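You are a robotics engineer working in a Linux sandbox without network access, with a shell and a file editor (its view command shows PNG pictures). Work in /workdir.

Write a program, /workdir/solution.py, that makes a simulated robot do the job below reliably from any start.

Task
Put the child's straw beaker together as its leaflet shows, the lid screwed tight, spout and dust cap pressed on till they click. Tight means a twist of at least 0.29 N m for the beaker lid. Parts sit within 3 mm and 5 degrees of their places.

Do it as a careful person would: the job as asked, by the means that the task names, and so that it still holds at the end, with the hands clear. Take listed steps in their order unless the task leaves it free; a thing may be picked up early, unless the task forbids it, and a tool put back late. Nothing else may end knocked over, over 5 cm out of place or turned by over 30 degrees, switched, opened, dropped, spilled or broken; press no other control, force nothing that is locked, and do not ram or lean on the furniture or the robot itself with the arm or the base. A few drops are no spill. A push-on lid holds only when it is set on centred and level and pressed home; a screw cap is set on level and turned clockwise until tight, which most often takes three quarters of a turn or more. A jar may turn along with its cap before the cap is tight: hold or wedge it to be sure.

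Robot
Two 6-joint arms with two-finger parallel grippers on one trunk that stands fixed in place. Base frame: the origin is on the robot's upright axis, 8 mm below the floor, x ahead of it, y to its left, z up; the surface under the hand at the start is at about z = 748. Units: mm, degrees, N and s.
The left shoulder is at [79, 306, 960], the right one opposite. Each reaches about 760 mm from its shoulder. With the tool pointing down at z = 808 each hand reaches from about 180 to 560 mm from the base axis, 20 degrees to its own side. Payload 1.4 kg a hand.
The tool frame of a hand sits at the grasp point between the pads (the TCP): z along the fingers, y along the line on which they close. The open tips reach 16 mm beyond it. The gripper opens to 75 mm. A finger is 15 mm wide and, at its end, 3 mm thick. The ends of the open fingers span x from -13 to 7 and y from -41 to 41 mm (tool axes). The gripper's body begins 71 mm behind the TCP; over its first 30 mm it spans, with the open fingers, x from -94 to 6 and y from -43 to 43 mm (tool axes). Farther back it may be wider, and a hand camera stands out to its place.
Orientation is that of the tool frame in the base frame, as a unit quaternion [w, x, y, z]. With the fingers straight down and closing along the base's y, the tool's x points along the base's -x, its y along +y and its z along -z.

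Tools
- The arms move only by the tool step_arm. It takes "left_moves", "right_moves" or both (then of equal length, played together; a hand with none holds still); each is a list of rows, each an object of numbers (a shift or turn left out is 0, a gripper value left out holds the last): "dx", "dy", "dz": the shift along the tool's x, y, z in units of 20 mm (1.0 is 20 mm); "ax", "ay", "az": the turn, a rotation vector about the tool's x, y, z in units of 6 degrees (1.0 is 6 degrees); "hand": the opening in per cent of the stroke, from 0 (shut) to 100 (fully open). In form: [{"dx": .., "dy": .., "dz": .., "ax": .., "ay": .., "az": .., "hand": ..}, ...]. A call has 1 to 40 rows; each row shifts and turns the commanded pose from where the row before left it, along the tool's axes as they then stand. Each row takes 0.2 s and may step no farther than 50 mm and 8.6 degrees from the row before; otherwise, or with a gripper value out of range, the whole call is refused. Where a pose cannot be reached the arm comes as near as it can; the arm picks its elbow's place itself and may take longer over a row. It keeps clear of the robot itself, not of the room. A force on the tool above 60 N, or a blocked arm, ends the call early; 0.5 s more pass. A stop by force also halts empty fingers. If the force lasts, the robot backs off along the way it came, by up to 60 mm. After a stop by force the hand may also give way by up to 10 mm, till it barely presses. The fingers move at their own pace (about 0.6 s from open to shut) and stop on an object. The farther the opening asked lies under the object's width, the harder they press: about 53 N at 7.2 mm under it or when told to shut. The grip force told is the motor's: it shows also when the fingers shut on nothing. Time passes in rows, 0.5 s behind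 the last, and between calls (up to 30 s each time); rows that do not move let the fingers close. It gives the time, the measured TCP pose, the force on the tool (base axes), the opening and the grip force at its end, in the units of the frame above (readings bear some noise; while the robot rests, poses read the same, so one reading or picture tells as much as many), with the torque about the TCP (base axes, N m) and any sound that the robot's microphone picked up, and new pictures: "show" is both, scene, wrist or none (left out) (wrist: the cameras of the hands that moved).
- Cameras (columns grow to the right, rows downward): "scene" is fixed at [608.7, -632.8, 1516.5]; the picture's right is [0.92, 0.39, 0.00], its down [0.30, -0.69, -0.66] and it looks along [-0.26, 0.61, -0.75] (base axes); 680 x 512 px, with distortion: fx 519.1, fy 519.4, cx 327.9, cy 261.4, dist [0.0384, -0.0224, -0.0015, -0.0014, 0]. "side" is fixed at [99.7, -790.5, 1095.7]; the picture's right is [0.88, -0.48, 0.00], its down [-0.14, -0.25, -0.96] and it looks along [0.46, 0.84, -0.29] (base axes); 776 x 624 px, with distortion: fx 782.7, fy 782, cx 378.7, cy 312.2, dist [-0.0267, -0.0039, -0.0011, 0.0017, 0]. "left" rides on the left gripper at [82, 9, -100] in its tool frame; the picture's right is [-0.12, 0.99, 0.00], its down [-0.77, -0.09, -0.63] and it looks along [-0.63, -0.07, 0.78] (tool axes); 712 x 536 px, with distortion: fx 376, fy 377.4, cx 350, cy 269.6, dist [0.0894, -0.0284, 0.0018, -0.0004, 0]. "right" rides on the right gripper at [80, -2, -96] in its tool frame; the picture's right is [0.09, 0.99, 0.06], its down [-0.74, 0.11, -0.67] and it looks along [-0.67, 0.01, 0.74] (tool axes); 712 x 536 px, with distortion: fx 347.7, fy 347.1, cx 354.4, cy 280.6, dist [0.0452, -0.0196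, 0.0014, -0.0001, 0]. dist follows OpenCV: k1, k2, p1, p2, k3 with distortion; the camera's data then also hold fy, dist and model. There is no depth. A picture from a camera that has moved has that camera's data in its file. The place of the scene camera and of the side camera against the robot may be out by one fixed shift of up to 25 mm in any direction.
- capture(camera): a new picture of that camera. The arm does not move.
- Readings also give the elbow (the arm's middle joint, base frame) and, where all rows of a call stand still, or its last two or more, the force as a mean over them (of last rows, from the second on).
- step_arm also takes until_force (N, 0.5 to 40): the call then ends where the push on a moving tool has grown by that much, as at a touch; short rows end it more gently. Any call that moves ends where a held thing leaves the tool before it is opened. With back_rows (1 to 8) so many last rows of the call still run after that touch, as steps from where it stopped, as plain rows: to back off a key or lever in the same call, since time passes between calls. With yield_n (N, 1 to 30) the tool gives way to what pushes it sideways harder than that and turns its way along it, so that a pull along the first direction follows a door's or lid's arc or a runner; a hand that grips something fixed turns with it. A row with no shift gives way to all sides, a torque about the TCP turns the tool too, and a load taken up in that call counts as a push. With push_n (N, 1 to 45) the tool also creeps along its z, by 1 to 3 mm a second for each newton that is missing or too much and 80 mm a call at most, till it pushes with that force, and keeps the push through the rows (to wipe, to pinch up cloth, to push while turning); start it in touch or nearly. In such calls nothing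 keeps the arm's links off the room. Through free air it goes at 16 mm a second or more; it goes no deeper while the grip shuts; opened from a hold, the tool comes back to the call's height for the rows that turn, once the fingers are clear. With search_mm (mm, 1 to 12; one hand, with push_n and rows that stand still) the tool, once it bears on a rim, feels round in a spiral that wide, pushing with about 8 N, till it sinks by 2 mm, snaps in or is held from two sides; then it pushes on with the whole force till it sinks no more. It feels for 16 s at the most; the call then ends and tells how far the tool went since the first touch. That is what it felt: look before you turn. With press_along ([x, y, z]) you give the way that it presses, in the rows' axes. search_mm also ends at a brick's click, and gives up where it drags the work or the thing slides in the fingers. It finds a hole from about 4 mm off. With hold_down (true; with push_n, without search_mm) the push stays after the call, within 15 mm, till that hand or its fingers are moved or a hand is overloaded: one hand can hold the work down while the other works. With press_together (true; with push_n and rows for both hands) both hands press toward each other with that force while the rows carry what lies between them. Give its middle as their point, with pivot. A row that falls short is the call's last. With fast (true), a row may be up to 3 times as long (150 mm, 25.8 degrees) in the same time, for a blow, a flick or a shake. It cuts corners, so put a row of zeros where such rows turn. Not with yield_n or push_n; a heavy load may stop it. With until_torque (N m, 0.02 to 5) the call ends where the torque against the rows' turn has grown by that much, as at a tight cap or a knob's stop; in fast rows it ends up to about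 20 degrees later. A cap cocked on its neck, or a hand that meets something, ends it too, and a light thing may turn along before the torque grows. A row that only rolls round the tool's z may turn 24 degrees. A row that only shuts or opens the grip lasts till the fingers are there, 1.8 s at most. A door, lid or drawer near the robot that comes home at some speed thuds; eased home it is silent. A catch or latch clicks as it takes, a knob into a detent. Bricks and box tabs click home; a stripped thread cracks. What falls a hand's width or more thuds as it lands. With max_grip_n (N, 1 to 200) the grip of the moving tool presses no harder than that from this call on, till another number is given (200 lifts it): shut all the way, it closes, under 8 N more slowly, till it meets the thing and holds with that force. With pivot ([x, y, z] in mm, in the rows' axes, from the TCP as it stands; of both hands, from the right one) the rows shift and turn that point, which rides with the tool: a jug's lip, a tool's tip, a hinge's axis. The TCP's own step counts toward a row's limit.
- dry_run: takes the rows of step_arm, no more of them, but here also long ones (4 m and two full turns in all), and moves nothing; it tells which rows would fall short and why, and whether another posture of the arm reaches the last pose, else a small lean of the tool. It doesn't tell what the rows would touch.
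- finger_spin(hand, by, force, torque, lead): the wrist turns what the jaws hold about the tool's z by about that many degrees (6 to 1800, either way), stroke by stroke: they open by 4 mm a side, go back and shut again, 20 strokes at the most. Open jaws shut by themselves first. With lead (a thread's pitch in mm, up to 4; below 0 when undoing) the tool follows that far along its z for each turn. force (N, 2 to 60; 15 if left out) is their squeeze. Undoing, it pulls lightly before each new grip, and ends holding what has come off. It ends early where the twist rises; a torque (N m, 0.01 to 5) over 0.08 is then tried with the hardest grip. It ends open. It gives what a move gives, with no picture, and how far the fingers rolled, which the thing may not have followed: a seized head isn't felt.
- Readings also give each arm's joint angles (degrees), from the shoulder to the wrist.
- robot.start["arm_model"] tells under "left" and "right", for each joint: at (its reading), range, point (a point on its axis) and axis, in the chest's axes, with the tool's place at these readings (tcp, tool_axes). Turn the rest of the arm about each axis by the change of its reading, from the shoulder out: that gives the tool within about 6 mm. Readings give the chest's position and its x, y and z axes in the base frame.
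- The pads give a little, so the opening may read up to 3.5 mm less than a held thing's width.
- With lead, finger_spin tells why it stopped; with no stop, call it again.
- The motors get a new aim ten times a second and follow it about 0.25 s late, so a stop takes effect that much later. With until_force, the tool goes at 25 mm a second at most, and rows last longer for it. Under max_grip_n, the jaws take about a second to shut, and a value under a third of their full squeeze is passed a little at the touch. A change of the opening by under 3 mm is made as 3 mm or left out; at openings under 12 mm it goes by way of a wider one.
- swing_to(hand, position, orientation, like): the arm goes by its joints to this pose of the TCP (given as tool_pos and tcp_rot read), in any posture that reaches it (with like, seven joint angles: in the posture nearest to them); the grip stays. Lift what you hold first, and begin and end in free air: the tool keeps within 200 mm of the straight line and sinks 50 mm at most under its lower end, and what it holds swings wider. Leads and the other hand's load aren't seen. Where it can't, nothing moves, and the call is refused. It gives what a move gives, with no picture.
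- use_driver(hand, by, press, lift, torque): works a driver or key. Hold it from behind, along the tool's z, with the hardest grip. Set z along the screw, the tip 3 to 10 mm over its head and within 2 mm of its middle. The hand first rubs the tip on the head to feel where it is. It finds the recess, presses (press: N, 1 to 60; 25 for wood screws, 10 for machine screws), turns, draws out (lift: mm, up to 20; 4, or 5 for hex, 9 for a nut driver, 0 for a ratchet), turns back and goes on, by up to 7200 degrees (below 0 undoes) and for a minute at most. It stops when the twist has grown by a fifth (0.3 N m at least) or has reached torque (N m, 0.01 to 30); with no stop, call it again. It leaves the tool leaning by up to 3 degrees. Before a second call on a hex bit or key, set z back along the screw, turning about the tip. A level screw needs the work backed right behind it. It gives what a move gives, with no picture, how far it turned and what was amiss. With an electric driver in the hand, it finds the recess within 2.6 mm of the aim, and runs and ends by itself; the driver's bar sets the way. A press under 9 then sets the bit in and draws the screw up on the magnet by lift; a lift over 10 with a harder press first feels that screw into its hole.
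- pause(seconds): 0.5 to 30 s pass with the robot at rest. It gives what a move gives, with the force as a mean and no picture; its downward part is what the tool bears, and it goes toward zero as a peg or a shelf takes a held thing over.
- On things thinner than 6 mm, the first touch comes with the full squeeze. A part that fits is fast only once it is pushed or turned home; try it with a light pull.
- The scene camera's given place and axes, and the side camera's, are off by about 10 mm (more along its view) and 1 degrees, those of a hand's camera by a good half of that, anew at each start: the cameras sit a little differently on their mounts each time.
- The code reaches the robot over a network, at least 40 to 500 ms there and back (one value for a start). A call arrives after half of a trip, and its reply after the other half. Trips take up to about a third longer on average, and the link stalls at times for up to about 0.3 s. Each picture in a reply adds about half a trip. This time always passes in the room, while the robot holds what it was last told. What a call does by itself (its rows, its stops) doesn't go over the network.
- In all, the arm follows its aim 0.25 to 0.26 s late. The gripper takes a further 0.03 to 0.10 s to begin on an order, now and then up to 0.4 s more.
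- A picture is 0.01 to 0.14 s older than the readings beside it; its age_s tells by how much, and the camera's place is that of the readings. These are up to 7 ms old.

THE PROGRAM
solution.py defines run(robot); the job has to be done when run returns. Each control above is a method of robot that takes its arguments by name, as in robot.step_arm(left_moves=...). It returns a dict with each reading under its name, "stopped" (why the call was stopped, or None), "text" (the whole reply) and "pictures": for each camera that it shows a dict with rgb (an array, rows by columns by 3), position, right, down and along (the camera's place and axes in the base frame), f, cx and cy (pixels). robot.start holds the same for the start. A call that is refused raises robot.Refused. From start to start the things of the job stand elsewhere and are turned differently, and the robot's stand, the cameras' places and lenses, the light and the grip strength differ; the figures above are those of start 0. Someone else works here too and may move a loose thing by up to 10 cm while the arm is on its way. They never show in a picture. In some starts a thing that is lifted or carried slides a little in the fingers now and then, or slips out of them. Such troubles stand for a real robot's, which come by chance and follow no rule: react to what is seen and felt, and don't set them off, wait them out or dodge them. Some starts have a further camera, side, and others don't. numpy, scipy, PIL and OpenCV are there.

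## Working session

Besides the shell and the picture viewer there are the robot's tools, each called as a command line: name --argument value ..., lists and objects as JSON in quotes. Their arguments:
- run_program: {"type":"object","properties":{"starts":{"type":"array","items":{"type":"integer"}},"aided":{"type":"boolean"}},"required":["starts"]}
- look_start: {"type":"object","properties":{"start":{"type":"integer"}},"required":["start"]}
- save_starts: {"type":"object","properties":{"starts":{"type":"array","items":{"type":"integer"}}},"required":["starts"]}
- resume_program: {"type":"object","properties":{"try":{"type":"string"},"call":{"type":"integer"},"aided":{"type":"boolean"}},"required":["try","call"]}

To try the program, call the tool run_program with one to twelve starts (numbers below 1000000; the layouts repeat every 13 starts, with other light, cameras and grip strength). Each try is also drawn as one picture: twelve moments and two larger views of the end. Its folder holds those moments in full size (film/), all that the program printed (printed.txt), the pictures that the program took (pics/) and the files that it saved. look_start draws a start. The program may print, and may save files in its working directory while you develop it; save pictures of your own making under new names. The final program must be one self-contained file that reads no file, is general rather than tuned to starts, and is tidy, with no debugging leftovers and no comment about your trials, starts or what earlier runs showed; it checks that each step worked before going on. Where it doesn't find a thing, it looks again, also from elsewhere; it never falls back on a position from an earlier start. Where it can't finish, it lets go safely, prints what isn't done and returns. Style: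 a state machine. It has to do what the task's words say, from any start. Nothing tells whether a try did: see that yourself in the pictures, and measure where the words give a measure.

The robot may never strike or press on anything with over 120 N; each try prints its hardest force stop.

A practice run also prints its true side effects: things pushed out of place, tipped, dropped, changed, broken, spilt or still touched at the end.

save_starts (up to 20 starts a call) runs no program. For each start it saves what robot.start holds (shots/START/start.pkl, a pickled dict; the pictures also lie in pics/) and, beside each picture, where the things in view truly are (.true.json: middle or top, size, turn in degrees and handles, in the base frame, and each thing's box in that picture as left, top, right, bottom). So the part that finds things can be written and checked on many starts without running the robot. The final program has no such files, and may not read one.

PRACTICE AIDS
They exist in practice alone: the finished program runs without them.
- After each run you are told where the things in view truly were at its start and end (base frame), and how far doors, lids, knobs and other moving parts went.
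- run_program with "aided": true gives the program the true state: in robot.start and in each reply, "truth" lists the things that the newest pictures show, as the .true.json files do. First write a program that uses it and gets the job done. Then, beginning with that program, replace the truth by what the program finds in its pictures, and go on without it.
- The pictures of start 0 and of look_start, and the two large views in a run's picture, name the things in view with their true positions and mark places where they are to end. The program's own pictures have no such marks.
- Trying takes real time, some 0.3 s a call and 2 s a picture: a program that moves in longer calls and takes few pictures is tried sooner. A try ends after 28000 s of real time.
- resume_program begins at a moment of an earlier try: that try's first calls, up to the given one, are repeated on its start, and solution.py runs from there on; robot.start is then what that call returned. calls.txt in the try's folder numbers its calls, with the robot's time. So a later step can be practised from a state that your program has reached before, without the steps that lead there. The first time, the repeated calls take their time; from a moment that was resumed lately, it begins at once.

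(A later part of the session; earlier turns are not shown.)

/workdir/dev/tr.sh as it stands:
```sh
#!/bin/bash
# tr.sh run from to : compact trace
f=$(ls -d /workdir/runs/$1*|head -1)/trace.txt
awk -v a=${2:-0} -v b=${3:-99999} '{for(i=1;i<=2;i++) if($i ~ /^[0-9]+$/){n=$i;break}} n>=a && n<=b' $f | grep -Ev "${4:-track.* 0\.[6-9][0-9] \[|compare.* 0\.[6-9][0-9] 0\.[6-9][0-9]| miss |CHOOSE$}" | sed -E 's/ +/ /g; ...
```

```bash
cd /workdir && cat src/b_shapes.py
```

```text
# ------------------------------------------------------------------------------------------------
# Shapes. edges(eye) gives points on a shape's edges, the edges' directions and the way out of the
# material; meets(points, rays) tells which lines of sight meet it before and behind the points.
# ------------------------------------------------------------------------------------------------


class Lathe:
    """A solid of revolution. Its profile of (radius, height) runs with the material on its left."""

    def __init__(self, profile, creases=(), at=(0, 0)):
        self.profile = np.array(profile, float)
        self.at = np.r_[at, 0.0]
        self.steps = np.diff(self.profile, axis=0)
        self.normals = unit(self.steps[:, ::-1] * [1, -1])
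        counts = (12 + 1.6 * self.profile[1:-1, 0]).astype(int)
        self.corner = np.repeat(np.arange(1, len(self.steps)), counts)
        self.spokes = np.vstack([circle(n) for n in counts])
        self.convex = (dot(self.normals[:-1], self.steps[1:]) < 0)[self.corner - 1]
        self.crease = np.isin(self.corner, creases)
        walls, segment = beads(self.profile, 3.0)
        outward = self.steps[segment, 1] > 2.5
        self.walls, self.wall = np.tile(walls[outward], (2, 1)), np.tile(segment[outward], 2)

    @staticmethod
    def spun(spokes, section):
        return spokes * section[..., :1] + Z * section[..., 1:]

    def edges(self, eye):
        eye = eye - self.at
        rims = self.spun(self.spokes, self.profile[self.corner])
        before = self.spun(self.spokes, self.normals[self.corner - 1])
        after = self.spun(self.spokes, self.normals[self.corner])
        facing = (dot(eye - rims, before) > 0).astype(int) + (dot(eye - rims, after) > 0)
        shown = (self.convex & (facing == 1)) | (self.crease & (facing == 2))
        normal = self.normals[self.wall]
        cosine = dot(normal, self.walls - [0, eye[2]]) / (normal[:, 0] * norm(eye[:2]) + 1e-9)
        side = np.repeat([1, -1], len(cosine) // 2)
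        angle = np.arctan2(eye[1], eye[0]) + side * np.arccos(np.clip(cosine, -1, 1))
        spokes = np.c_[np.cos(angle), np.sin(angle), 0 * angle]
        keep = np.r_[shown, np.abs(cosine) < 0.98]
        points = np.r_[rims, self.spun(spokes, self.walls)] + self.at
        along = np.r_[np.cross(Z, self.spokes), self.spun(spokes, self.steps[self.wall])]
        out = np.r_[unit(before + after), self.spun(spokes, normal)]
        return points[keep], along[keep], out[keep]

    def meets(self, points, rays):
        points = points - self.at
        radius, height = self.profile[:-1].T
        rise = np.where(self.steps[:, 1] == 0, 1e-2, self.steps[:, 1])
        slope = self.steps[:, 0] / rise
        start, growth = radius + slope * (points[:, 2:] - height), slope * rays[:, 2:]
        a = dot(rays[:, :2], rays[:, :2])[:, None] - growth ** 2
        b = dot(points[:, :2], rays[:, :2])[:, None] - start * growth
        c = dot(points[:, :2], points[:, :2])[:, None] - start ** 2
        root = np.sqrt(np.maximum(b * b - a * c, 0))
        way = np.stack([root - b, -root - b]) / (a + 1e-12)
        share = (points[:, 2:] + way * rays[:, 2:] - height) / rise
        hit = (root > 0) & (share >= 0) & (share <= 1)
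        return (hit & (way > 0)).any((0, 2)), (hit & (way < 0)).any((0, 2))

    def surface(self):
        section = np.r_[self.profile[1:-1], beads(self.profile, 4.0)[0]]
        return np.vstack([self.spun(circle(int(4 + 1.8 * s[0])), s) for s in section]) + self.at


class Tube:
    """A round bar bent along a polyline."""

    def __init__(self, line, radius):
        self.centres, segment = beads(line, 3.0)
        self.along = unit(np.diff(line, axis=0))[segment]
        self.radius = radius

    def edges(self, eye):
        across = np.cross(self.along, unit(eye - self.centres))
        keep = np.tile(norm(across, axis=1) > 0.4, 2)
        out = unit(np.r_[across, -across])
        points = np.tile(self.centres, (2, 1)) + self.radius * out
        return points[keep], np.tile(self.along, (2, 1))[keep], out[keep]

    def meets(self, points, rays):
        to_centre = self.centres - points[:, None]
        way = dot(to_centre, rays[:, None])
        hit = dot(to_centre, to_centre) - way ** 2 < self.radius ** 2
        return (hit & (way > 0)).any(1), (hit & (way < 0)).any(1)

    def surface(self):
        sideways = np.cross(self.along, Y)
        return np.vstack([self.centres + self.radius * (c * sideways + s * Y)
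                          for c, s, _ in circle(6)])


class Sheet:
    """A flat rectangle, given by its middle and its two half sides."""

    def __init__(self, middle, first, second):
        self.middle, self.halves = np.array(middle, float), np.array([first, second], float)
        corners = np.array([(1, 1), (-1, 1), (-1, -1), (1, -1), (1, 1)]) @ self.halves + middle
        self.points, segment = beads(corners, 6.0)
        self.along = np.diff(corners, axis=0)[segment]
        self.normal = unit(np.cross(first, second))

    def edges(self, eye):
        return self.points, self.along, unit(np.cross(self.along, self.normal))

    def meets(self, points, rays):
        way = (self.middle - points) @ self.normal / (rays @ self.normal + 1e-12)
        spot = (points + way[:, None] * rays - self.middle) @ np.linalg.pinv(self.halves)
        return (np.abs(spot) < 1).all(1) & (way > 4), np.zeros(len(points), bool)

    def surface(self):
        ticks = [np.linspace(-1, 1, int(length / 4)) for length in norm(self.halves, axis=1)]
        return grid(*ticks) @ self.halves + self.middle


class Block:
    """A convex solid, given by its corners."""

    def __init__(self, corners, clear=False):
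        self.corners, self.clear = np.array(corners, float), clear
        self.faces = np.unique(ConvexHull(self.corners).equations.round(4), axis=0).T

    def gap(self, points):
        """How far points lie outside it, at least."""
        return (points @ self.faces[:3] + self.faces[3]).max(-1)

    @staticmethod
    def edges(eye):
        return np.zeros((3, 0, 3))

    def meets(self, points, rays):
        rate = rays @ self.faces[:3]
        way = (1.5 - points @ self.faces[:3] - self.faces[3]) / (rate + 1e-12)
        hit = np.where(rate < 0, way, 0).max(1) < np.where(rate > 0, way, np.inf).min(1)
        return hit & (not self.clear), np.zeros(len(points), bool)

    def surface(self):
        chords = itertools.combinations(self.corners, 2)
        return np.vstack([self.corners] + [beads(chord, 20.0)[0] for chord in chords])


class FingerOutline:
    """The outline that the fingers show to the hand's own camera, in the tool's frame."""

    LINE = np.array([(-55, 3.5, -34), (-25, 0.5, -7), (-3.2, -0.2, 15.9), (5.8, 0.5, 15.9),
                     (5.9, 2.8, 15.9), (5.9, 7.6, -11.2), (6, 19.4, -40)])

    def __init__(self, opening):
        points, segment = beads(self.LINE, 1.5)
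        along = np.diff(self.LINE, axis=0)[segment]
        out = np.array([-Y, -Y, -Y, Z, Y, Y])[segment]
        self.outline = [np.r_[v, v * [1, -1, 1]] for v in (points + Y * opening / 2, along, out)]

    def edges(self, eye):
        return self.outline

    @staticmethod
    def meets(points, rays):
        return np.zeros((2, len(points)), bool)

    def surface(self):
        return self.outline[0]


class Grip(NamedTuple):
    """A round place where fingers can close on a thing."""

    height: float
    width: float
    x: float = 0.0
    lean: float = 0.0   # of its axis, from z toward x
    depth: float = 8.0  # how far the fingertips reach past it


@dataclass(eq=False)
class Model:
    """A kind of thing at its nominal size, with its foot at the origin and its axis along z."""

    name: str
    colour: str
    shapes: list
    seat: float = 0.0   # height of its foot over the beaker's, once it is fitted
    entry: float = 0.0  # the same where it has to pass into or over the parts below it
    taper: float = 0.0  # how far its tapered end leads the way there
    proud: float = 0.0  # how far over its seat it rests until it is made fast
    drop: float = 0.0   # how far over its seat it is let go, so that the fingers stay clear
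    grips: tuple = ()   # the first is preferred
    hosts: tuple = ()   # the parts that it goes into or over
    squeeze: float = 30.0
    play: float = 0.9   # how far off its axis it may come in
    button: float = 0.0  # height at which the fingertips press it home, if it is a push fit
    rests: tuple = ()   # degrees of tilt at which it can lie
    clear: bool = False  # whether its own edges show through it

    @property
    def is_round(self):
        return all(isinstance(shape, Lathe) for shape in self.shapes)

    @cached_property
    def cloud(self):
        """Points all over its surface."""
        return np.vstack([shape.surface() for shape in self.shapes])

    @cached_property
    def ball(self):
        """The middle and the radius of a ball that holds it."""
        middle = (self.cloud.min(0) + self.cloud.max(0)) / 2
        return middle, norm(self.cloud - middle, axis=1).max()


HANDLE = np.array([(31, 0, 54.1), (47.5, 0, 52.6), (54.7, 0, 42), (54.7, 0, 16.2), (47, 0, 2.5)])

BODY = Model("beaker body", "yellow", [
    Lathe([(0, 0), (25.8, 0), (29, 2.7), (29, 74.5), (28.5, 75.3), (24.6, 75.3), (24.6, 97.7),
           (23.9, 98.4), (21.3, 98.4), (21.3, 3), (0, 3)], creases=[8])],
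    grips=(Grip(91, 49), Grip(62, 58)), rests=(0, 90))
RING = Model("handle ring", "green", [
    Lathe([(28, 50.4), (30.8, 50.4), (30.8, 57.7), (25.4, 57.7), (25.4, 50.4), (28, 50.4)]),
    Tube(HANDLE, 4.3), Tube(HANDLE * [-1, 1, 1], 4.3)],
    seat=24.9, entry=48.0, drop=3, hosts=(BODY,), play=1.2, rests=(0, 60, 180),
    grips=(Grip(54, 61.6), *[Grip(height, 8.6, side * x, side * lean, depth=13)
                             for height, x, lean in ((30, 54.7, 0), (53, 43, 95 * DEG))
                             for side in (1, -1)]))
STRAINER = Model("fruit strainer", "white", [
    Lathe([(12, 0), (17.6, 0), (20.4, 3.9), (20.4, 49.8), (24.1, 49.8), (24.1, 51.5), (17.6, 51.5),
           (17.6, 3), (7, 3), (7, 0), (12, 0)], creases=[6])],
    seat=48.8, entry=95.0, taper=3.4, drop=30, hosts=(BODY,), rests=(0, 86, 180),
    grips=(Grip(51, 48.2),))
SEAL = Model("sealing ring", "blue", [
    Lathe([(14, 0), (15.5, 0), (17, 2), (17, 6.3), (24.2, 6.3), (24.2, 9.3), (23.4, 9.9),
           (13.3, 9.9), (13.3, 0), (14, 0)], creases=[7])],
    seat=94.0, entry=100.3, drop=3, hosts=(STRAINER,), rests=(0, 180),
    grips=(Grip(8.1, 48.4, depth=2.3),), squeeze=10)
LID = Model("lid", "green", [
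    Lathe([(15, 21), (25.3, 21), (25.3, 0), (29.2, 0), (29.8, 22.7), (29, 23.8), (18.2, 23.8),
           (18.2, 29.8), (14.7, 29.8), (14.7, 23.8), (8.1, 23.8), (8.1, 31.1), (4.4, 31.1),
           (4.4, 21), (15, 21)], creases=[8, 12])],
    seat=84.0, entry=103.9, proud=4.6, drop=5, hosts=(BODY, SEAL), rests=(0, 90, 180),
    grips=(Grip(13, 59.6),))
STRAW = Model("straw", "white", [
    Lathe([(0, 0), (2.2, 0), (4, 3.6), (4, 104.3), (7.5, 104.3), (7.5, 113.4), (5.9, 115.4),
           (2.7, 115.4), (2.7, 110), (0, 110)], creases=[7])],
    seat=10.9, entry=114.1, taper=1, drop=8, hosts=(LID,), rests=(0, 88),
    grips=(Grip(110, 15),))
SPOUT = Model("spout", "red", [
    Lathe([(0, 19), (8.4, 19), (8.4, 0), (11.9, 0), (11.9, 19.5), (5.2, 26.6), (5.2, 38.8),
           (3.4, 41.7), (0, 41.7)], creases=[2, 4])],
    seat=107.8, entry=126.3, proud=1.6, drop=9, hosts=(LID,), button=26.6, rests=(0, 90, 109),
    grips=(Grip(14, 23.8), Grip(34, 10.4)))
CAP = Model("dust cap", "pale blue", [
    Lathe([(21, 0), (22, 0), (22, 4.3), (19.5, 4.3), (19.5, 0), (21, 0)]),
    Lathe([(22, 4.3), (22, 45), (18.6, 49.2), (0, 49.2)], creases=[1])],
    seat=107.8, entry=113.8, proud=2, drop=2, hosts=(LID,), button=49.2, play=0.6,
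    rests=(0, 90, 180), grips=(Grip(33, 44),), squeeze=8, clear=True)
LEAFLET_ORDER = (BODY, RING, STRAINER, SEAL, LID, STRAW, SPOUT, CAP)

BOARD_HALF, BOARD_TOP = 129.9, 8.0
BOARD_FACE = Sheet(Z * BOARD_TOP, X * BOARD_HALF, Y * BOARD_HALF)
PLAIN_BOARD = Model("board", "light", [BOARD_FACE])
STRAW_BOARD = Model("straw board", "any", [
    BOARD_FACE,
    Lathe([(0, 8), (7.3, 8), (7.3, 14.9), (6, 16.4), (0, 16.4)], at=(-60, -60)),
    Lathe([(0, 8), (10.8, 8), (10.8, 48.3), (4.4, 48.3), (4.4, 10), (0, 10)], [3], (60, 60))])
DRYING_BOARD = Model("drying board", "any", [
    BOARD_FACE,
    Lathe([(0, 8), (28.4, 8), (28.4, 15), (14, 15), (14, 58.9), (28.4, 58.9), (28.4, 61.8),
           (23.4, 61.8), (23.4, 66.6), (22.2, 68.5), (0, 68.5)], at=(0, 60)),
    Lathe([(23, 8), (25.6, 8), (25.6, 18.3), (21.4, 18.3), (21.4, 8), (23, 8)], [3], (-60, -60)),
    Lathe([(19, 8), (21.4, 8), (21.4, 22), (18, 22), (18, 8), (19, 8)], [3], (60, -60))])
LEAFLET = Model("leaflet", "light", [Sheet((0, -29, 133), (210, 0, 0), (0, 67, 132))])


@cache
def hand_model(opening):
    """The fingers at an opening, the gripper's body, the wrist and the camera."""
    tip = [(x, y, 16) for x in (-3, 6) for y in (0, 3)]
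    waist = [(-30, 1, -11), (-30, 6, -11), (6, 1, -11), (6, 8.5, -11)]
    heel = [(x, y, -57) for x in (-85, 6) for y in (3, 26)]
    fingers = [Block((np.array(corners) + Y * opening / 2) * [1, side, 1])
               for corners in (tip + waist, waist + heel) for side in (1, -1)]
    half = max(46, opening / 2 + 26)
    return Model("hand", "any", fingers + [
        Block(grid((-94, 8), (-half, half), (-101, -56))),
        Block(grid((-100, 12), (-56, 56), (-270, -125)), clear=True),
        Block(grid((0, 102), (-27, 27), (-122, -80)), clear=True)])


class Table:
    """What all things share: the height of the table top and the scale of their sizes."""

    def __init__(self, height):
        self.height, self.scale = self.expected = np.array([height, 1.0])

    def expect(self, problem):
        problem.add(self.expected - [self.height, self.scale], {self: np.eye(2)}, [12, 0.05])

    def nudge(self, step):
        self.height, self.scale = step + [self.height, self.scale]


class Thing:
    """A model at a pose, which is None while it isn't known.

    A fit holds it to the pose expected, or to its seat on its carrier, within spread. What it
    carries (load) moves with it.
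    """

    def __init__(self, model, table=None, pose=None):
        self.model, self.table = model, table
        self.pose = self.expected = pose
        self.spread = leeway(10, 10)
        self.carrier, self.load = None, []
        self.clicked = False

    @property
    def scale(self):
        return self.table.scale if self.table else 1.0

    @property
    def cloud(self):
        """Points all over its surface, in its own frame."""
        return self.model.cloud * self.scale

    @property
    def radius(self):
        return self.model.ball[1] * self.scale

    @property
    def middle(self):
        return self.pose[:3, 3] + self.pose[:3, :3] @ self.model.ball[0] * self.scale

    @property
    def points(self):
        """Points all over it and its load, in the base frame."""
        return np.vstack([place(thing.pose, thing.cloud) for thing in [self] + self.load])

    @property
    def grips(self):
        """Its round places for the fingers. A beaker with its lid on is taken by the lid."""
        model, rise = (LID, LID.seat) if LID in [t.model for t in self.load] else (self.model, 0)
        return [Grip(*self.scale * np.array([height + rise, width, x]), *rest)
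                for height, width, x, *rest in model.grips]

    def seat_on(self, beaker, above=0.0):
        return beaker.pose @ shift((self.model.seat * self.scale + above) * Z)

    def move(self, pose):
        for thing in self.load:
            thing.pose = pose @ inv(self.pose) @ thing.pose
        self.pose = pose

    def assume(self, pose, spread):
        self.move(pose)
        self.expected, self.spread = pose, spread

    def expect(self, problem):
        expected = coaxial(self.pose, self.seat_on(self.carrier)) if self.carrier else self.expected
        problem.add(offset(expected, self.pose), {self: np.eye(6)}, self.spread)
        if all(thing.model.is_round for thing in [self] + self.load):
            problem.add(np.zeros(1), {self: np.r_[0 * Z, self.pose[:3, 2]][None]}, 0.1 * DEG)
        if self.table and not self.model.rests:
            above = self.pose[2:3, 3] - self.table.height
            problem.add(-above, {self: np.eye(1, 6, 2), self.table: -np.eye(1, 2)}, 0.1)

    def nudge(self, step):
        self.move(nudged(self.pose, step))

    def local(self, points):
        return (points - self.pose[:3, 3]) @ self.pose[:3, :3] / self.scale

    def hides(self, eye, points):
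        rays, to_middle = unit(points - eye), self.middle - eye
        way = rays @ to_middle
        near = (way > 0) & (to_middle @ to_middle - way ** 2 < self.radius ** 2)
        if near.any():
            points, rays = self.local(points[near]), -rays[near] @ self.pose[:3, :3]
            near[near] = np.any([shape.meets(points, rays)[0] for shape in self.model.shapes], 0)
        return near

    def edges(self, eye):
        """Its visible edge points, their normals across the sight, and which are its outline."""
        eye = self.local(eye)
        points, along, out = map(np.vstack, zip(*[s.edges(eye) for s in self.model.shapes]))
        rays = unit(eye - points)
        hidden, backed = np.any([s.meets(points + 0.3 * out, rays) for s in self.model.shapes], 0)
        hidden &= not self.model.clear
        normals = unit(np.cross(along, rays))
        normals *= np.where(dot(normals, out) < 0, -1, 1)[:, None]
        return (place(self.pose, points[~hidden] * self.scale),
                normals[~hidden] @ self.pose[:3, :3].T, ~backed[~hidden])
```

```bash
cd /workdir && cat src/e_world.py
```

```text
# ------------------------------------------------------------------------------------------------
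# The world: where things are
# ------------------------------------------------------------------------------------------------

MAP_STEP = 8
MAP_X, MAP_Y = np.arange(180, 860, MAP_STEP), np.arange(-720, 720, MAP_STEP)
GLIMPSE, FAINT, FOUND, SURE = 0.22, 0.35, 0.48, 0.6  # grades of a fit's quality


def mosaic(views, images, heights, others):
    """The mean of an image of each view, seen from above at these heights."""
    points = grid(MAP_X, MAP_Y, heights)
    total, count = 0.0, 0.5
    for view, image in zip(views, images):
        shown = view.shows(points, others).reshape(-1, len(heights))
        total += shown * sample(image, view.project(points).reshape(-1, len(heights), 2), 2)
        count += shown
    return (total / count).mean(1).reshape(len(MAP_X), -1)


def summits(scores, apart, count):
    """The indices of a map's highest peaks, and their places."""
    rows, columns = np.nonzero((scores == ndimage.maximum_filter(scores, apart)) & (scores > 0.01))
    best = np.argsort(-scores[rows, columns])[:count]
    return [((i, j), np.array([MAP_X[i], MAP_Y[j], 0.0])) for i, j in zip(rows[best], columns[best])]


class World:
    """What the cameras have shown of the things on the table."""

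    def __init__(self, robot, arms):
        self.robot, self.arms = robot, arms
        self.table = Table(height=745.0)
        self.parts = [Thing(model, self.table) for model in LEAFLET_ORDER]
        self.body = self.parts[0]
        self.boards, self.calibrated = [], False
        self.leaflet = Thing(LEAFLET)
        self.whites = {name: np.ones(3) for name in robot.start["pictures"]}

    @property
    def things(self):
        return [t for t in self.boards + [self.leaflet] + self.parts if t.pose is not None]

    @property
    def points(self):
        return np.vstack([np.zeros((0, 3))] + [thing.points for thing in self.things])

    def partner(self, arm):
        return self.arms[arm is self.arms[0]]

    def is_on_beaker(self, part):
        """Whether a part is on the beaker or over it, however it may sit."""
        return (part is not self.body and part.pose is not None
                and norm(self.body.local(part.middle)[:2]) < 25
                and self.body.local(part.middle)[2] > 30)

    def gate(self, part):
        """The pose at which a part enters its hosts, which may sit a little off the axis."""
        spots = [host.pose[:3, 3] + host.pose[:3, 2] * (part.model.entry - host.model.seat) * host.scale
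                 for host in self.parts if host.model in part.model.hosts]
        return shift(np.mean(spots, 0) - self.body.pose[:3, 3]) @ self.body.pose

    def view(self, name):
        picture = self.robot.capture(camera=name)["pictures"][name]
        arms = sorted(self.arms, key=lambda arm: arm.name != name)
        hands = [arm.hand() for arm in arms]
        if arms[0].name != name:
            return View(picture, self.whites[name], hands)
        posture = arms[0].joints, arms[0].sense
        return View(picture, self.whites[name], hands, arms[0].calibration, posture)

    def fixed_views(self):
        return [self.view(name) for name in self.whites if name not in SIDES]

    def find_bracket(self, arm):
        """Finds how a camera sits on its hand, from the outline of the open fingers."""
        view = View(self.robot.capture(camera=arm.name)["pictures"][arm.name], np.ones(3))
        view.pose = arm.calibration.bracket
        fingers = Thing(Model("fingers", "dark", [FingerOutline(arm.opening)]))
        depths = shift(span(36, 3)[:, None] * view.pose[:3, 2])
        shifts = grid(span(21, 1), span(21, 1.5)) @ view.pose[:3, :2].T
        ranked = scan([view], fingers, depths, shifts, 2, [])
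        merit = best_fit([view], fingers, [pose for _, pose in ranked[:4]], leeway(5, 0.5), [])
        if merit > FOUND:
            arm.calibration.bracket = inv(fingers.pose) @ view.pose
        return merit

    def board_guesses(self, views):
        """Where the views, roughly laid together, show light squares on a darker ground."""
        light = mosaic(views, [view.tint("light") for view in views], [self.table.height], [])
        ticks = span(24 * MAP_STEP, MAP_STEP)
        headings, scores = turn(Z, np.arange(0, 90, 5) * DEG), []
        for heading in headings:
            out = np.abs(grid(ticks, ticks) @ heading[:2, :2]).max(1) - BOARD_HALF
            inside, border = out < 0, (out > 5) & (out < 45)
            kernel = inside / inside.sum() - border / border.sum()
            scores.append(cv2.filter2D(light, -1, kernel.reshape(len(ticks), -1)))
        return [shift(spot + Z * self.table.height) @ headings[np.argmax(scores, 0)[index]]
                for index, spot in summits(np.max(scores, 0), 35, 4)]

    def sight_board(self, views, guess):
        """Fits a board in each view by itself, since the cameras' poses are still in doubt."""
        board, sightings, merit = Thing(PLAIN_BOARD), [], 0.0
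        poses = guess @ turn(Z, span(25, 5) * DEG)
        shifts = grid(span(72, 8), span(72, 8), span(60, 15))
        for view in views:
            score, pose = scan([view], board, poses, shifts, 12, [])[0]
            if score > 0.15:
                board.assume(pose, leeway(15, 4))
                sighting, = fit([view], [board], [board], [], (10, 8, 5, 3, 2, 1, 1))
                if sighting.count > 70 and quality([sighting]) > 0.55 and tilt(board.pose) < 0.25:
                    sightings.append(sighting)
                    merit += score * sighting.hits
        board.table = self.table
        board.assume(guess, leeway(50, (0.01, 0.01, 20)))
        return merit, board, sightings

    def calibrate(self, views):
        """Finds the two boards and, by them, the table and the errors of the arms."""
        found = [self.sight_board(views, guess) for guess in self.board_guesses(views)]
        found = [result[1:] for result in sorted(found, key=lambda result: -result[0])[:2]]
        if len(found) < 2 or len(found[1][1]) < 3:
            return False
        self.boards = [board for board, _ in found]
        unknowns = views + self.boards + [self.table] + [arm.calibration for arm in self.arms]
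        for reach in np.geomspace(150, 2, 14):
            adjust(found[0][1] + found[1][1], unknowns, reach)
        fit(views, self.boards, unknowns, [], (8, 5, 3, 2, 1))
        for board in self.boards:
            self.name_board(board, views)
        self.balance(views)
        self.find_leaflet(views)
        return True

    def register(self, views):
        """Finds the cameras' poses of new views by the boards."""
        fixed = [view for view in views if not view.calibration]
        sightings = []
        for board in self.boards:
            for sighting in self.sight_board(fixed, board.pose)[2]:
                sighting.thing = board
                sightings.append(sighting)
        for reach in np.geomspace(50, 2, 8) if sightings else ():
            adjust(sightings, fixed, reach)
        fit(views, self.boards, views + self.boards, self.things, (8, 5, 3, 2, 1))

    @staticmethod
    def name_board(board, views):
        """Tells by its fixtures which board it is and which way round it lies."""
        trials = []
        for model, heading in itertools.product((STRAW_BOARD, DRYING_BOARD), range(4)):
            trial = Thing(model, board.table, board.pose @ turn(Z, heading * 90 * DEG))
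            sightings = [Sighting(view, trial, [], 1.5) for view in views]
            trials.append((sum(s.hits - 0.4 * s.count for s in sightings), trial))
        best = max(trials, key=lambda trial: trial[0])[1]
        board.model = best.model
        board.assume(best.pose, board.spread)

    def balance(self, views):
        """Takes each camera's white from the boards."""
        patch = grid(span(110, 10), span(110, 10), [BOARD_TOP])
        points = np.vstack([place(board.pose, patch) for board in self.boards])
        for white in self.whites.values():
            colours = [sample(view.rgb, view.project(points)[None])[0, view.shows(points)]
                       for view in views if view.white is white]
            colours = np.vstack(colours + [np.ones(3)]) + 1.0
            bright = colours[colours.sum(1) >= np.median(colours.sum(1))]
            white[:] = np.median(bright / bright[:, 1:2], axis=0)

    def find_leaflet(self, views):
        poses = shift([780, 0, self.table.height]) @ turn(Z, (span(40, 5) - 90) * DEG)
        shifts = grid(span(220, 14), span(490, 14), [0])
        ranked = scan(views[::2], self.leaflet, poses, shifts, 20, [])
        poses = [pose for _, pose in ranked[:3]]
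        ranked = scan(views, self.leaflet, poses, grid(span(12, 3), span(12, 3), [0]), 8, [])
        return best_fit(views, self.leaflet, [ranked[0][1]], leeway(10, (1, 1, 5)), [])

    def evidence(self, view, colour):
        """Where a view may show a thing of this colour. White things show by narrow streaks."""
        image = view.tint(colour).copy()
        if colour == "white":
            light = np.log((view.coarse(2) / view.white).min(2) + 30).astype(np.float32)
            upper, lower = (cv2.morphologyEx(light, kind, np.ones((9, 9)))
                            for kind in (cv2.MORPH_CLOSE, cv2.MORPH_OPEN))
            image *= ramp(upper - lower, 0.1, 0.14)
        printed = view.project(self.leaflet.edges(view.eye)[0]).clip(-9999, 9999) / 2
        cv2.fillConvexPoly(image, cv2.convexHull(printed.astype(np.int32)), 0)
        return cv2.GaussianBlur(image, (0, 0), 2)

    def resting_poses(self, thing, lean):
        """A thing's poses at one lean with all headings, its middle over the origin."""
        headings = np.arange(0, 360, 15)
        if lean % 180 == 0:
            headings = headings[:12] if thing.model is RING else headings[:1]
        pose = turn(X, lean * DEG) @ shift(-thing.model.ball[0] * thing.scale)
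        foot = place(pose, thing.cloud)[:, 2].min()
        return shift(Z * (self.table.height - foot)) @ turn(Z, headings * DEG) @ pose

    def ground(self, points):
        """The height of the table, or of a board, under each point."""
        on_board = np.any([np.abs(board.local(points)[..., :2]).max(-1) < BOARD_HALF
                           for board in self.boards], 0)
        return self.table.height + on_board * BOARD_TOP * self.table.scale

    def altitude(self, thing):
        return (thing.points[:, 2] - self.ground(thing.points)).min()

    def beyond_boards(self, spots):
        """How far places lie outside the stretch of table that the boards span."""
        rim = ConvexHull(np.vstack([board.points[:, :2] for board in self.boards])).equations
        return (spots[:, :2] @ rim[:, :2].T + rim[:, 2]).max(1)

    def free_spots(self, thing, radius):
        """Flat places of this radius on or between the boards, and how much room each has."""
        spots = grid(MAP_X, MAP_Y, [0])
        spots = spots[self.beyond_boards(spots) < -35]
        spots[:, 2] = self.ground(spots)
        spots = spots[(self.ground(spots[:, None] + radius * circle(24)) == spots[:, 2:]).all(1)]
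        points = np.vstack([t.points for t in self.things if t not in [thing] + thing.load])
        points = points[points[:, 2] > self.table.height + 12]
        return spots, cKDTree(points[:, :2]).query(spots[:, :2])[0]

    def find_all(self, things, views):
        """Finds things, refines the calibration by them and gives those that aren't found."""
        missing = [thing for thing in sorted(things, key=lambda t: t.model.colour == "white")
                   if not self.find(thing, views)]
        found = self.boards + [thing for thing in things if thing not in missing]
        unknowns = views + found
        if not self.calibrated:
            unknowns += [self.table] + [arm.calibration for arm in self.arms]
        fit(views, found, unknowns, self.things, (2, 1, 1))
        for board in self.boards:
            board.assume(board.pose, leeway(3, (0.01, 0.01, 1)))
        self.calibrated = True
        return missing

    def find(self, thing, views):
        """Looks for a loose thing where it was, then all over the table. Gives whether it is found."""
        others = [other for other in self.things if other not in [thing] + thing.load]
        results = [(FAINT, thing.pose) if thing.load else (FOUND, None)]
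        if thing.pose is not None:
            nearest = self.best_views(views, thing.middle, others)
            results.append((self.refit(thing, nearest, [thing.pose], leeway(5, 5)), thing.pose))
        if results[-1][0] < SURE:
            colours = {part.model.colour for part in [thing] + thing.load[:1]}
            images = [sum(self.evidence(view, colour) for colour in colours) for view in views]
            searches = [self.search(thing, lean, views, images, others)
                        for lean in thing.model.rests]
            for rank, trials in enumerate(itertools.zip_longest(*searches)):
                results += filter(None, trials)
                if rank > 1 and max(merit for merit, _ in results) > SURE:
                    break
        merit, pose = max(results, key=lambda result: result[0])
        TRACE("found", thing, merit, pose)
        thing.assume(pose, leeway(2, 3))
        return merit > results[0][0]

    def search(self, thing, lean, views, images, others):
        """Fits a thing that lies at this lean wherever its colour shows, the likeliest place first.

        Yields the quality and the pose for each place, or None.
        """
        poses = self.resting_poses(thing, lean)
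        extent = np.ptp(place(poses[0], thing.cloud), axis=0)
        reach = 40 if thing.load else max(20, extent[:2].max() // 14 * 4)
        shifts = grid(span(reach, 4), span(reach, 4), (0, 8, 16))
        heights = self.table.height + 8 + extent[2] * np.array([0.4, 0.65, 0.9])
        votes = ndimage.gaussian_filter(mosaic(views, images, heights, others),
                                        extent[:2].max() / 4 / MAP_STEP)
        votes /= 1 + self.beyond_boards(grid(MAP_X, MAP_Y)).clip(0).reshape(votes.shape) / 100
        for index, spot in summits(votes, 5, 20):
            if votes[index] < 0.1 * votes.max():
                break
            nearest = self.best_views(views, spot + Z * heights[1], others)
            ranked = scan(nearest[:4], thing, shift(spot) @ poses, shifts, 4, others + thing.load)
            starts = [pose for score, pose in ranked[:2] if score > 0.1]
            merit = starts and self.refit(thing, nearest, starts, leeway(5, 12))
            yield (merit, thing.pose) if merit and -4 < self.altitude(thing) < 12 else None

    def find_on_beaker(self, part, views):
        """Looks for a part at its seat and over it, where it may sit askew. Gives the quality."""
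        seat, rise = part.seat_on(self.body), (part.model.entry - part.model.seat) * part.scale
        headings = turn(Z, np.arange(0, 180, 5 if part.model is RING else 180) * DEG)
        level = scan(views, part, seat @ headings, np.zeros((1, 3)), 4, self.things)[0][1]
        merit = best_fit(views, part, [level], leeway(3, 3), self.things)
        if merit < SURE:
            first, middle = part.pose, part.middle
            poses = [about(middle, turn(lean)) @ level
                     for lean in grid(span(24, 8), span(24, 8), [0]) * DEG]
            shifts = grid(span(8, 2), span(8, 2), np.arange(0, rise + 5, 2))
            starts = [pose for _, pose in scan(views, part, poses, shifts, 3, self.things)[:3]]
            askew = best_fit(views, part, starts, leeway(3, 5), self.things)
            if askew > merit + 0.1:
                return askew
            part.assume(first, leeway(3, 3))
        return merit

    @staticmethod
    def best_views(views, point, others):
        """The views that show most of what is round a point, best first."""
        points = point + grid((-25, 0, 25), (-25, 0, 25), (-15, 15))
        merits = [view.shows(points, others).mean() ** 2 * view.focal[0] / norm(point - view.eye)
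                  for view in views]
        return [views[i] for i in np.argsort(merits)[::-1][:7]]

    def refit(self, thing, views, starts, spread):
        """Fits a thing from these poses, the likeliest first; a ring on it may have turned."""
        thing.move(starts[0])
        for ring in [part for part in thing.load if part.model is RING]:
            headings = ring.pose @ turn(Z, span(88, 2) * DEG)
            ring.move(scan(views, ring, headings, np.zeros((1, 3)), 4, self.things)[0][1])
        return best_fit(views, thing, starts, spread, self.things)

    def track(self, thing, views, reach=(12, 12, 3), leans=(np.eye(4),), spread=leeway(3, 2),
              least=FAINT):
        """Fits a thing that should be near its pose, and gives the quality.

        It is taken to have shifted only if that fits clearly better, and stays if it isn't seen.
        """
        before = thing.pose
        poses = [about(thing.middle, lean) @ before for lean in leans]
        shifts = grid(*[span(distance, 1.5) for distance in reach])
        starts = [pose for _, pose in scan(views, thing, poses, shifts, 2.5, self.things)[:2]]
        shifted = self.refit(thing, views, starts, spread), thing.pose
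        stayed = best_fit(views, thing, [before], spread, self.things), thing.pose
        merit, pose = shifted if shifted[0] > stayed[0] + 0.06 else stayed
        thing.assume(pose if merit > least else before, spread)
        TRACE("track", thing, views, merit, before)
        return merit

    def track_held(self, arm, views):
        """Finds how a thing sits in the fingers, between which it may have slid and swivelled."""
        for reach, swivel in ((6, span(18, 3)), (15, span(90, 6))):
            leans = turn(arm.tool[:3, 1], swivel * DEG)
            merit = self.track(arm.held, views, [reach] * 3, leans, leeway(3, 4), GLIMPSE)
            if merit > FOUND:
                break
        arm.hold(arm.held)
        return merit > GLIMPSE

    def quality(self, thing, views):
        return quality([Sighting(view, thing, self.things, 1.5) for view in views])

    def align(self, view):
        """Shifts a view so that it shows the beaker where that is taken to be."""
        pose, middle = self.body.pose, self.body.middle
        self.track(self.body, [view], (12, 12, 9))
        view.pose = shift(middle - self.body.middle) @ view.pose
        self.body.assume(pose, self.body.spread)

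    def compare(self, part, views):
        """Fits a part and the beaker together; the first view's pose is taken as right.

        Gives the quality of each one's fit.
        """
        things = [part, self.body] + self.body.load
        sightings = fit(views, things, things + views[1:], self.things, (3, 2, 1.5, 1, 1))
        merits = [quality([s for s in sightings if (s.thing is part) == own]) for own in (1, 0)]
        TRACE("compare", part, views, merits, sightings)
        return merits


def TRACE(*a): pass
```

```bash
cd /workdir && cat src/f_planning.py; cat dev/e1.py; cat dev/cfg.json
```

```text
# ------------------------------------------------------------------------------------------------
# Planning
# ------------------------------------------------------------------------------------------------

LIFT = 25.0  # how far a thing is lifted at least, before it is carried
LINK_RADIUS = 45.0
TRUNK = grid(span(75, 15) + 90, span(390, 15), (840, 870, 900))


def joint_margin(joints):
    return np.minimum(joints - JOINT_LOW, JOINT_HIGH - joints).min(-1)


def strain(joints):
    """A cost that grows toward the ends of the joints' range, and is infinite beyond them."""
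    margin = joint_margin(joints) / DEG
    return np.where(margin > 1, 2 * np.maximum(10 - margin, 0), np.inf)


def link_beads(frames):
    return beads([frames[1, :3, 3] + 100 * frames[1, :3, 2], *frames[2:5, :3, 3]], 30.0)[0]


def cheapest(costs, surcharge, limit=150):
    """The least of costs[i] + surcharge(i), and its i. Surcharges are reckoned only as needed."""
    best = np.inf, None
    for i in np.argsort(costs)[:limit]:
        if costs[i] >= best[0]:
            break
        cost = costs[i] + surcharge(i)
        if cost < best[0]:
            best = cost, i
    return best


def crowding(room, least, ample):
    """A cost for having less than ample room, which is infinite under the least."""
    return np.inf if room < least else 40 * max(0.0, (ample - room) / (ample - least)) ** 2


def slant(tool):
    """A cost for a tool that doesn't point straight down."""
    return (tilt(tool @ DOWN) / DEG) ** 2 / 120


def unsteadiness(arm, tools, width):
    """A cost for straddling a wide thing in the arm's plane, in which the arm strays most."""
    outward = unit((tools[..., :3, 3] - arm.calibration.root[:3, 3]) * [1, 1, 0])
    return 35 * (width / 60) ** 6 * np.abs(dot(outward, tools[..., :3, 1]))


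def grasps(thing):
    """The tool's poses, in a thing's frame, that take it by a round place; and widths and costs."""
    rank, azimuth, pitch, short = grid(range(len(thing.grips)), np.arange(0, 360, 10) * DEG,
                                       span(150, 10) * DEG, (0, 0.4, 0.7)).T
    height, width, x, lean, depth = np.array(thing.grips)[rank.astype(int)].T
    tools = (shift(np.c_[x, 0 * x, height]) @ turn(Y, lean) @ turn(Z, azimuth) @ turn(Y, pitch)
             @ DOWN @ shift(np.outer(depth * (1 - short), Z) - FINGERTIP))
    return tools, width, 25 * (rank > 0) + 40 * short


@dataclass
class Move:
    """A way to move a thing: the tool's pose in its frame, the fingers' openings, where it goes."""

    cost: float
    arm: Arm
    thing: Thing
    grasp: np.ndarray
    width: float
    opening: float = STROKE
    place: np.ndarray = None
    lift: float = 0.0
    drop: float = 0.0


class Planner:
    """Finds postures and ways for one arm that keep clear of the things and of the other arm.

    The other arm is taken to stand at partner_joints, if they are given.
    """

    def __init__(self, world, arm, ignore=(), partner_joints=None):
        self.world, self.arm, self.calibration = world, arm, arm.calibration
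        ignore = [t for thing in [*ignore, arm.held] if thing for t in [thing] + thing.load]
        self.things = np.vstack([place(thing.pose, thing.cloud) for thing in world.things
                                 if thing not in ignore])
        partner = world.partner(arm)
        frames = partner.calibration.frames(
            partner.joints if partner_joints is None else partner_joints)
        links = link_beads(frames)[:, None] + LINK_RADIUS * unit(grid(*[(-1, 0, 1)] * 3))
        self.partner = Thing(hand_model(round(partner.opening)), pose=frames[6])
        self.robot = np.vstack([TRUNK, links.reshape(-1, 3), place(frames[6], self.partner.cloud)])
        self.tree = cKDTree(np.r_[self.things, self.robot])

    @staticmethod
    def hand_gap(tool, opening, points):
        """How near points come to the hand; its bulky parts count as nearer than they are."""
        points = place(inv(tool), points)
        points = points[(np.abs(points + 120 * Z) < [200, 160, 240]).all(1)]
        gaps = [block.gap(points).min(initial=100) for block in hand_model(round(opening)).shapes]
        return min(min(gaps[:4]), min(gaps[4:]) - 5)

    def height_over_ground(self, points):
        return (points[:, 2] - self.world.ground(points)).min()

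    def load_room(self, thing, pose):
        points = place(pose @ inv(thing.pose), thing.points[::7])
        return min(self.tree.query(points, distance_upper_bound=50)[0].min(),
                   self.height_over_ground(points))

    def room(self, joints, opening, loaded=False):
        """The least distance between the arm and anything else, in this posture."""
        frames = self.calibration.frames(joints)
        tool, blocks = frames[6], hand_model(round(opening)).shapes
        rooms = [self.hand_gap(tool, opening, self.things),
                 self.hand_gap(tool, opening, self.robot) - 45,
                 self.tree.query(link_beads(frames))[0].min() - LINK_RADIUS - 20]
        rooms += [self.height_over_ground(place(tool, block.corners)) + allowance
                  for block, allowance in zip(blocks, (3, 3, 0, 0, -5, -5, -5))]
        if loaded and self.arm.held:
            rooms.append(self.load_room(self.arm.held, tool @ self.arm.grip))
        return min(rooms)

    def is_free(self, start, end, wanted):
        """Whether the way between two postures has room, or near its ends as much as they have."""
        count = int(np.abs(end - start).sum() / (3 * DEG)) + 2
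        rooms = [self.room(joints, self.arm.opening, True) for joints in (start, end)]
        for i in sorted(range(1, count), key=lambda i: -(i & -i)):
            needed = min(wanted, rooms[0] + 1.5 * (i - 2), rooms[1] + 1.5 * (count - i - 2))
            if self.room(start + (end - start) * i / count, self.arm.opening, True) < needed:
                return False
        return True

    def route(self, goal):
        """Postures through which the arm can travel to the goal."""
        start = self.arm.joints
        lifts = [DEG * np.array([0, -lift, bend, 0, 0, 0])
                 for lift in (0, 8, 16, 30, 45) for bend in (0, lift, -lift / 2)][2:]
        lifts += [DEG * np.array([swing * self.arm.side, -lift, 0, 0, 0, 0])
                  for swing in (12, 25) for lift in (5, 15)]
        lifts = sorted(itertools.product(lifts, lifts), key=lambda pair: np.abs(pair).sum())
        ways = [[start + first, goal + last] for first, last in lifts]
        ways += [[way[0], self.arm.home, way[1]] for way in ways]
        is_free = cache(lambda *leg: self.is_free(np.array(leg[0]), np.array(leg[1]), leg[2]))
        for wanted, way in itertools.product((22, 10, 2), ways):
            stops = [start, *np.clip(way, JOINT_LOW, JOINT_HIGH), goal]
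            stops = list(dict.fromkeys(map(tuple, stops)))
            if all(is_free(*leg, wanted) for leg in zip(stops, stops[1:])):
                return np.array(stops[1:])
        raise Setback(f"there is no free way for the {self.arm.name} arm")

    def way_to_lookout(self, points, subjects, across):
        """A route to where the camera sees points on some things, across a line of sight."""
        options = grid(np.arange(0, 360, 15) * DEG, np.arange(10, 80, 12) * DEG,
                       (220, 260, 300, 350, 420), np.arange(0, 360, 30) * DEG, span(22, 22) * DEG)
        azimuth, rise, away, roll, pan = options.T
        cameras = (shift(points.mean(0)) @ turn(Z, azimuth) @ turn(Y, np.pi / 2 + rise)
                   @ shift(-away[:, None] * Z) @ turn(Z, roll) @ turn(X, -15 * DEG) @ turn(Y, pan))
        tools = cameras @ inv(self.calibration.mount)
        joints = self.calibration.joints(tools)
        costs = (strain(joints) + np.abs(rise / DEG - 20) / 2 + away / 8 + 10 * np.abs(pan)
                 + 2 * np.abs(joints - self.arm.joints).sum(1))
        costs += 50 * np.cos(azimuth - np.arctan2(across[1], across[0])) ** 2
        hand, able = hand_model(round(STROKE)), np.isfinite(costs)
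        corners = place(tools[able], np.vstack([block.corners for block in hand.shapes[2:]]))
        cramped = (cKDTree(self.robot).query(corners, distance_upper_bound=70)[0] < 70).any(1)
        costs[able] += np.where(cramped, np.inf, 0)
        blockers = [thing for thing in self.world.things if thing not in subjects] + [self.partner]

        def surcharge(i):
            hidden = [thing.hides(cameras[i, :3, 3], points)
                      for thing in blockers + [Thing(hand, pose=tools[i])]]
            return 60 * np.any(hidden, 0).mean() + crowding(self.room(joints[i], STROKE), 15, 35)

        while (best := cheapest(costs, surcharge, 1000)[1]) is not None:
            with suppress(Setback):
                return self.route(joints[best])
            costs[np.cos(azimuth - azimuth[best]) > 0.8] = np.inf
        raise Setback(f"the {self.arm.name} hand finds no place to look from")

    def way_aside(self):
        """The shift, mostly none, that takes the held thing from under what is over it."""
        points = self.arm.held.points[::3]
        tree = cKDTree(self.things[self.things[:, 2] > points[:, 2].min() + 8])

        def merit(aside):
            way = beads([0 * Z, aside, aside + 60 * Z], 4.0)[0]
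            gaps = tree.query(points + way[:, None], distance_upper_bound=5)[0].min(1)
            return -np.square(5 - gaps.clip(0, 5)).sum() - norm(aside) / 2

        return max([0 * Z, *(20 * circle(12) + 4 * Z)], key=merit)

    def way_up(self):
        """The shift that lifts the held thing clear of what is round it, as far as the arm can."""
        lifts = np.arange(LIFT, 150, 15)
        postures = self.calibration.joints(shift(np.outer(lifts, Z)) @ self.arm.tool)
        rooms = [min(self.room(joints, self.arm.opening, True), 18) for joints in postures]
        return Z * lifts[np.argmax(rooms - lifts / 20 - 100 * (joint_margin(postures) < 0))]

    def reach_costs(self, tools, lift):
        """What it costs the arm to take these poses, to back off from them and to lift."""
        corners = np.vstack([block.corners for block in hand_model(20).shapes])
        lowest = (tools[..., 2, :3] @ corners.T).min(-1) + tools[..., 2, 3]
        margin = joint_margin(solve_joints(inv(self.calibration.base) @ tools))
        able = (lowest > self.world.table.height) & (margin > -8 * DEG)
        costs, tools = np.full(able.shape, np.inf), tools[able]
        if able.any():
            joints = self.calibration.joints(np.stack([tools, tools @ BACK, shift(lift * Z) @ tools]))
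            costs[able] = slant(tools) + strain(joints).max(0) + np.abs(joints[0, :, 4:]).sum(1)
        return costs

    def placement(self, grasp, opening, places, lift):
        """Of some places for a thing that is held by this grasp, the best one's cost and number."""
        tools = places @ grasp

        def surcharge(i):
            return crowding(self.room(self.calibration.joints(tools[i]), opening), 1.5, 10)

        return cheapest(self.reach_costs(tools, lift), surcharge, 20)

    def move(self, thing, places, lift):
        """The best way to put a thing at one of the places, picking it up first if need be."""
        arm = self.arm
        if arm.held is thing:
            opening = min(arm.opening + 14, STROKE)
            cost, i = self.placement(inv(arm.grip), opening, places, lift)
            if i is None:
                return None
            return Move(cost, arm, thing, inv(arm.grip), arm.opening, opening, places[i], lift)
        local, widths, costs = grasps(thing)
        tools, points, moves = thing.pose @ local, thing.points, {}
        costs = costs + self.reach_costs(tools, 25) + 40 * np.abs(tools[:, 2, 1])
        costs += unsteadiness(arm, tools, widths)
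        able, ends = np.isfinite(costs), np.zeros(len(costs))
        ends[able] = self.reach_costs(places @ local[able, None], lift).min(1)

        def crowding_at(i, opening):
            way = tools[i] @ shift(np.outer((0, 15, 40), -Z))
            return crowding(min(min(self.room(joints, opening), self.hand_gap(tool, opening, points))
                                for tool, joints in zip(way, self.calibration.joints(way))), 1.5, 10)

        def surcharge(i):
            openings = np.unique(np.minimum(widths[i] + [10, 18, 26, 44], STROKE))[::-1]
            cost, j = cheapest(np.arange(len(openings)), lambda j: crowding_at(i, openings[j]))
            end, k = (np.inf, None) if j is None else self.placement(
                local[i], min(widths[i] + 14, STROKE), places, lift)
            if k is not None:
                moves[i] = arm, thing, local[i], widths[i], openings[j], places[k], lift
            return cost + end - ends[i]

        cost, i = cheapest(costs + ends, surcharge, 600)
        return None if i is None else Move(cost, *moves[i])


j=JOB;arm=j.plan.arm;T=arm.tool
def st(t): say(t,arm.opening,tru('cap','body'))
arm.close(15);arm.release(66);st('gradual')
arm.close(15);arm.glide(shift(-46*Z)@T,step=3);st('down');arm.release(56);st('released');arm.glide(T);st('up')
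arm.close(15);arm.glide(shift(-52*Z)@T,step=3);st('down');arm.release(56);st('released');arm.glide(T);st('up')
{"from":"/workdir/runs/035_start30/ck535_RECOVER.pk","exp":"/workdir/dev/e1.py"}
```

```bash
cd /workdir && ls runs | tail -15; ls runs/035_start30 | tr '\n' ' ' | tail -c 1500; echo; ls runs/035_start30/pics | tail -70 | tr '\n' ' '; echo; sh dev/tr.sh 035_start30 469 540 2>/dev/null | cut -c1-170 | head -70
```

```text
034_start30
034_start31
034_start32
034_start33
035_start26
035_start30
035_start31
035_start34
035_start35
035_start36
035_start37
035_start38
036_start30
037_start30
038_start30
.jpg t286_tlid1.jpg t293_clid0.jpg t293_clid1.jpg t293_tbod0.jpg t298_tbod0.jpg t314_clid0.jpg t314_tbod0.jpg t324_clid0.jpg t324_tbod0.jpg t334_clid0.jpg t334_tbod0.jpg t339_tbod0.jpg t344_tbod0.jpg t347_tbod0.jpg t350_tbod0.jpg t364_tbod0.jpg t367_tbod0.jpg t373_tbod0.jpg t377_tstr0.jpg t387_tstr0.jpg t393_cstr0.jpg t393_cstr1.jpg t393_tbod0.jpg t393_tstr0.jpg t393_tstr1.jpg t402_cstr0.jpg t402_cstr1.jpg t402_tbod0.jpg t402_tstr0.jpg t402_tstr1.jpg t405_cstr0.jpg t405_cstr1.jpg t405_tbod0.jpg t405_tstr0.jpg t405_tstr1.jpg t415_cstr0.jpg t415_cstr1.jpg t415_tbod0.jpg t421_tspo0.jpg t428_tspo0.jpg t434_cspo0.jpg t434_cspo1.jpg t434_tbod0.jpg t434_tspo0.jpg t434_tspo1.jpg t438_cspo0.jpg t438_cspo1.jpg t438_tbod0.jpg t438_tspo0.jpg t438_tspo1.jpg t441_cspo0.jpg t441_cspo1.jpg t441_tbod0.jpg t441_tspo0.jpg t441_tspo1.jpg t444_cspo0.jpg t444_cspo1.jpg t444_tbod0.jpg t444_tspo0.jpg t444_tspo1.jpg t450_cspo0.jpg t450_cspo1.jpg t450_tbod0.jpg t456_tbod0.jpg t473_tcap0.jpg t479_tcap0.jpg t484_ccap0.jpg t484_ccap1.jpg t484_tbod0.jpg t484_tcap0.jpg t484_tcap1.jpg t507_ccap0.jpg t507_ccap1.jpg t507_tbod0.jpg t507_tcap0.jpg t507_tcap1.jpg t514_ccap0.jpg t514_ccap1.jpg t514_tbod0.jpg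 t514_tcap0.jpg t514_tcap1.jpg t521_ccap0.jpg t521_ccap1.jpg t521_tbod0.jpg t521_tcap0.jpg t521_tcap1.jpg t526_ccap0.jpg t526_ccap1.jpg t526_tbod0.jpg t526_tcap0.jpg t526_tcap1.jpg t529_ccap0.jpg t529_ccap1.jpg t529_tbod0.jpg t529_tcap0.jpg t529_tcap1.jpg t535_ccap0.jpg t535_ccap1.jpg t535_tbod0.jpg trace.txt 
662_left.json 662_left.png 665_left.json 665_left.png 668_left.json 668_left.png 671_left.json 671_left.png 674_left.json 674_left.png 677_left.json 677_left.png 680_left.json 680_left.png 686_right.json 686_right.png 689_right.json 689_right.png 692_right.json 692_right.png 695_right.json 695_right.png 698_right.json 698_right.png 701_right.json 701_right.png 704_right.json 704_right.png 707_right.json 707_right.png 710_scene.json 710_scene.png 711_side.json 711_side.png 716_left.json 716_left.png 719_left.json 719_left.png 722_left.json 722_left.png 725_left.json 725_left.png 728_left.json 728_left.png 731_left.json 731_left.png 734_left.json 734_left.png 737_left.json 737_left.png 742_right.json 742_right.png 746_right.json 746_right.png 749_right.json 749_right.png 752_right.json 752_right.png 755_right.json 755_right.png 758_right.json 758_right.png 761_right.json 761_right.png 764_right.json 764_right.png 767_scene.json 767_scene.png 768_side.json 768_side.png 

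== 469 PICK dust cap right cost 2 pitch 0 open 75 [-2. 28. 117. 33. -1. -4.]; 476 grasp [-1. -0.2 -1. -0.1 0.2 0.3]; 477 width 39.5 41.09;
== 479 SET_ON; 484 track dust cap 0.45 [-0.4 0.8 -1.5 -0.1 -0.8 0. ]; 484 track dust cap 0.47 [-1.3 1. -0.3 0.3 0.5 -0. ]; 484 rel [-0.3 2.3 48.2] [0.7 -0.5]; 507 track d
== 533 CHECK; 535 compare dust cap 0.31 0.76 ;
SETBACK 535 CHECK (6): the dust cap isn't seen on the beaker;
== 535 RECOVER;
== 540 SURVEY; found body 0.73 (([423.8, -119.6, 742.5]), 0); found dust cap 0.48 None;
```

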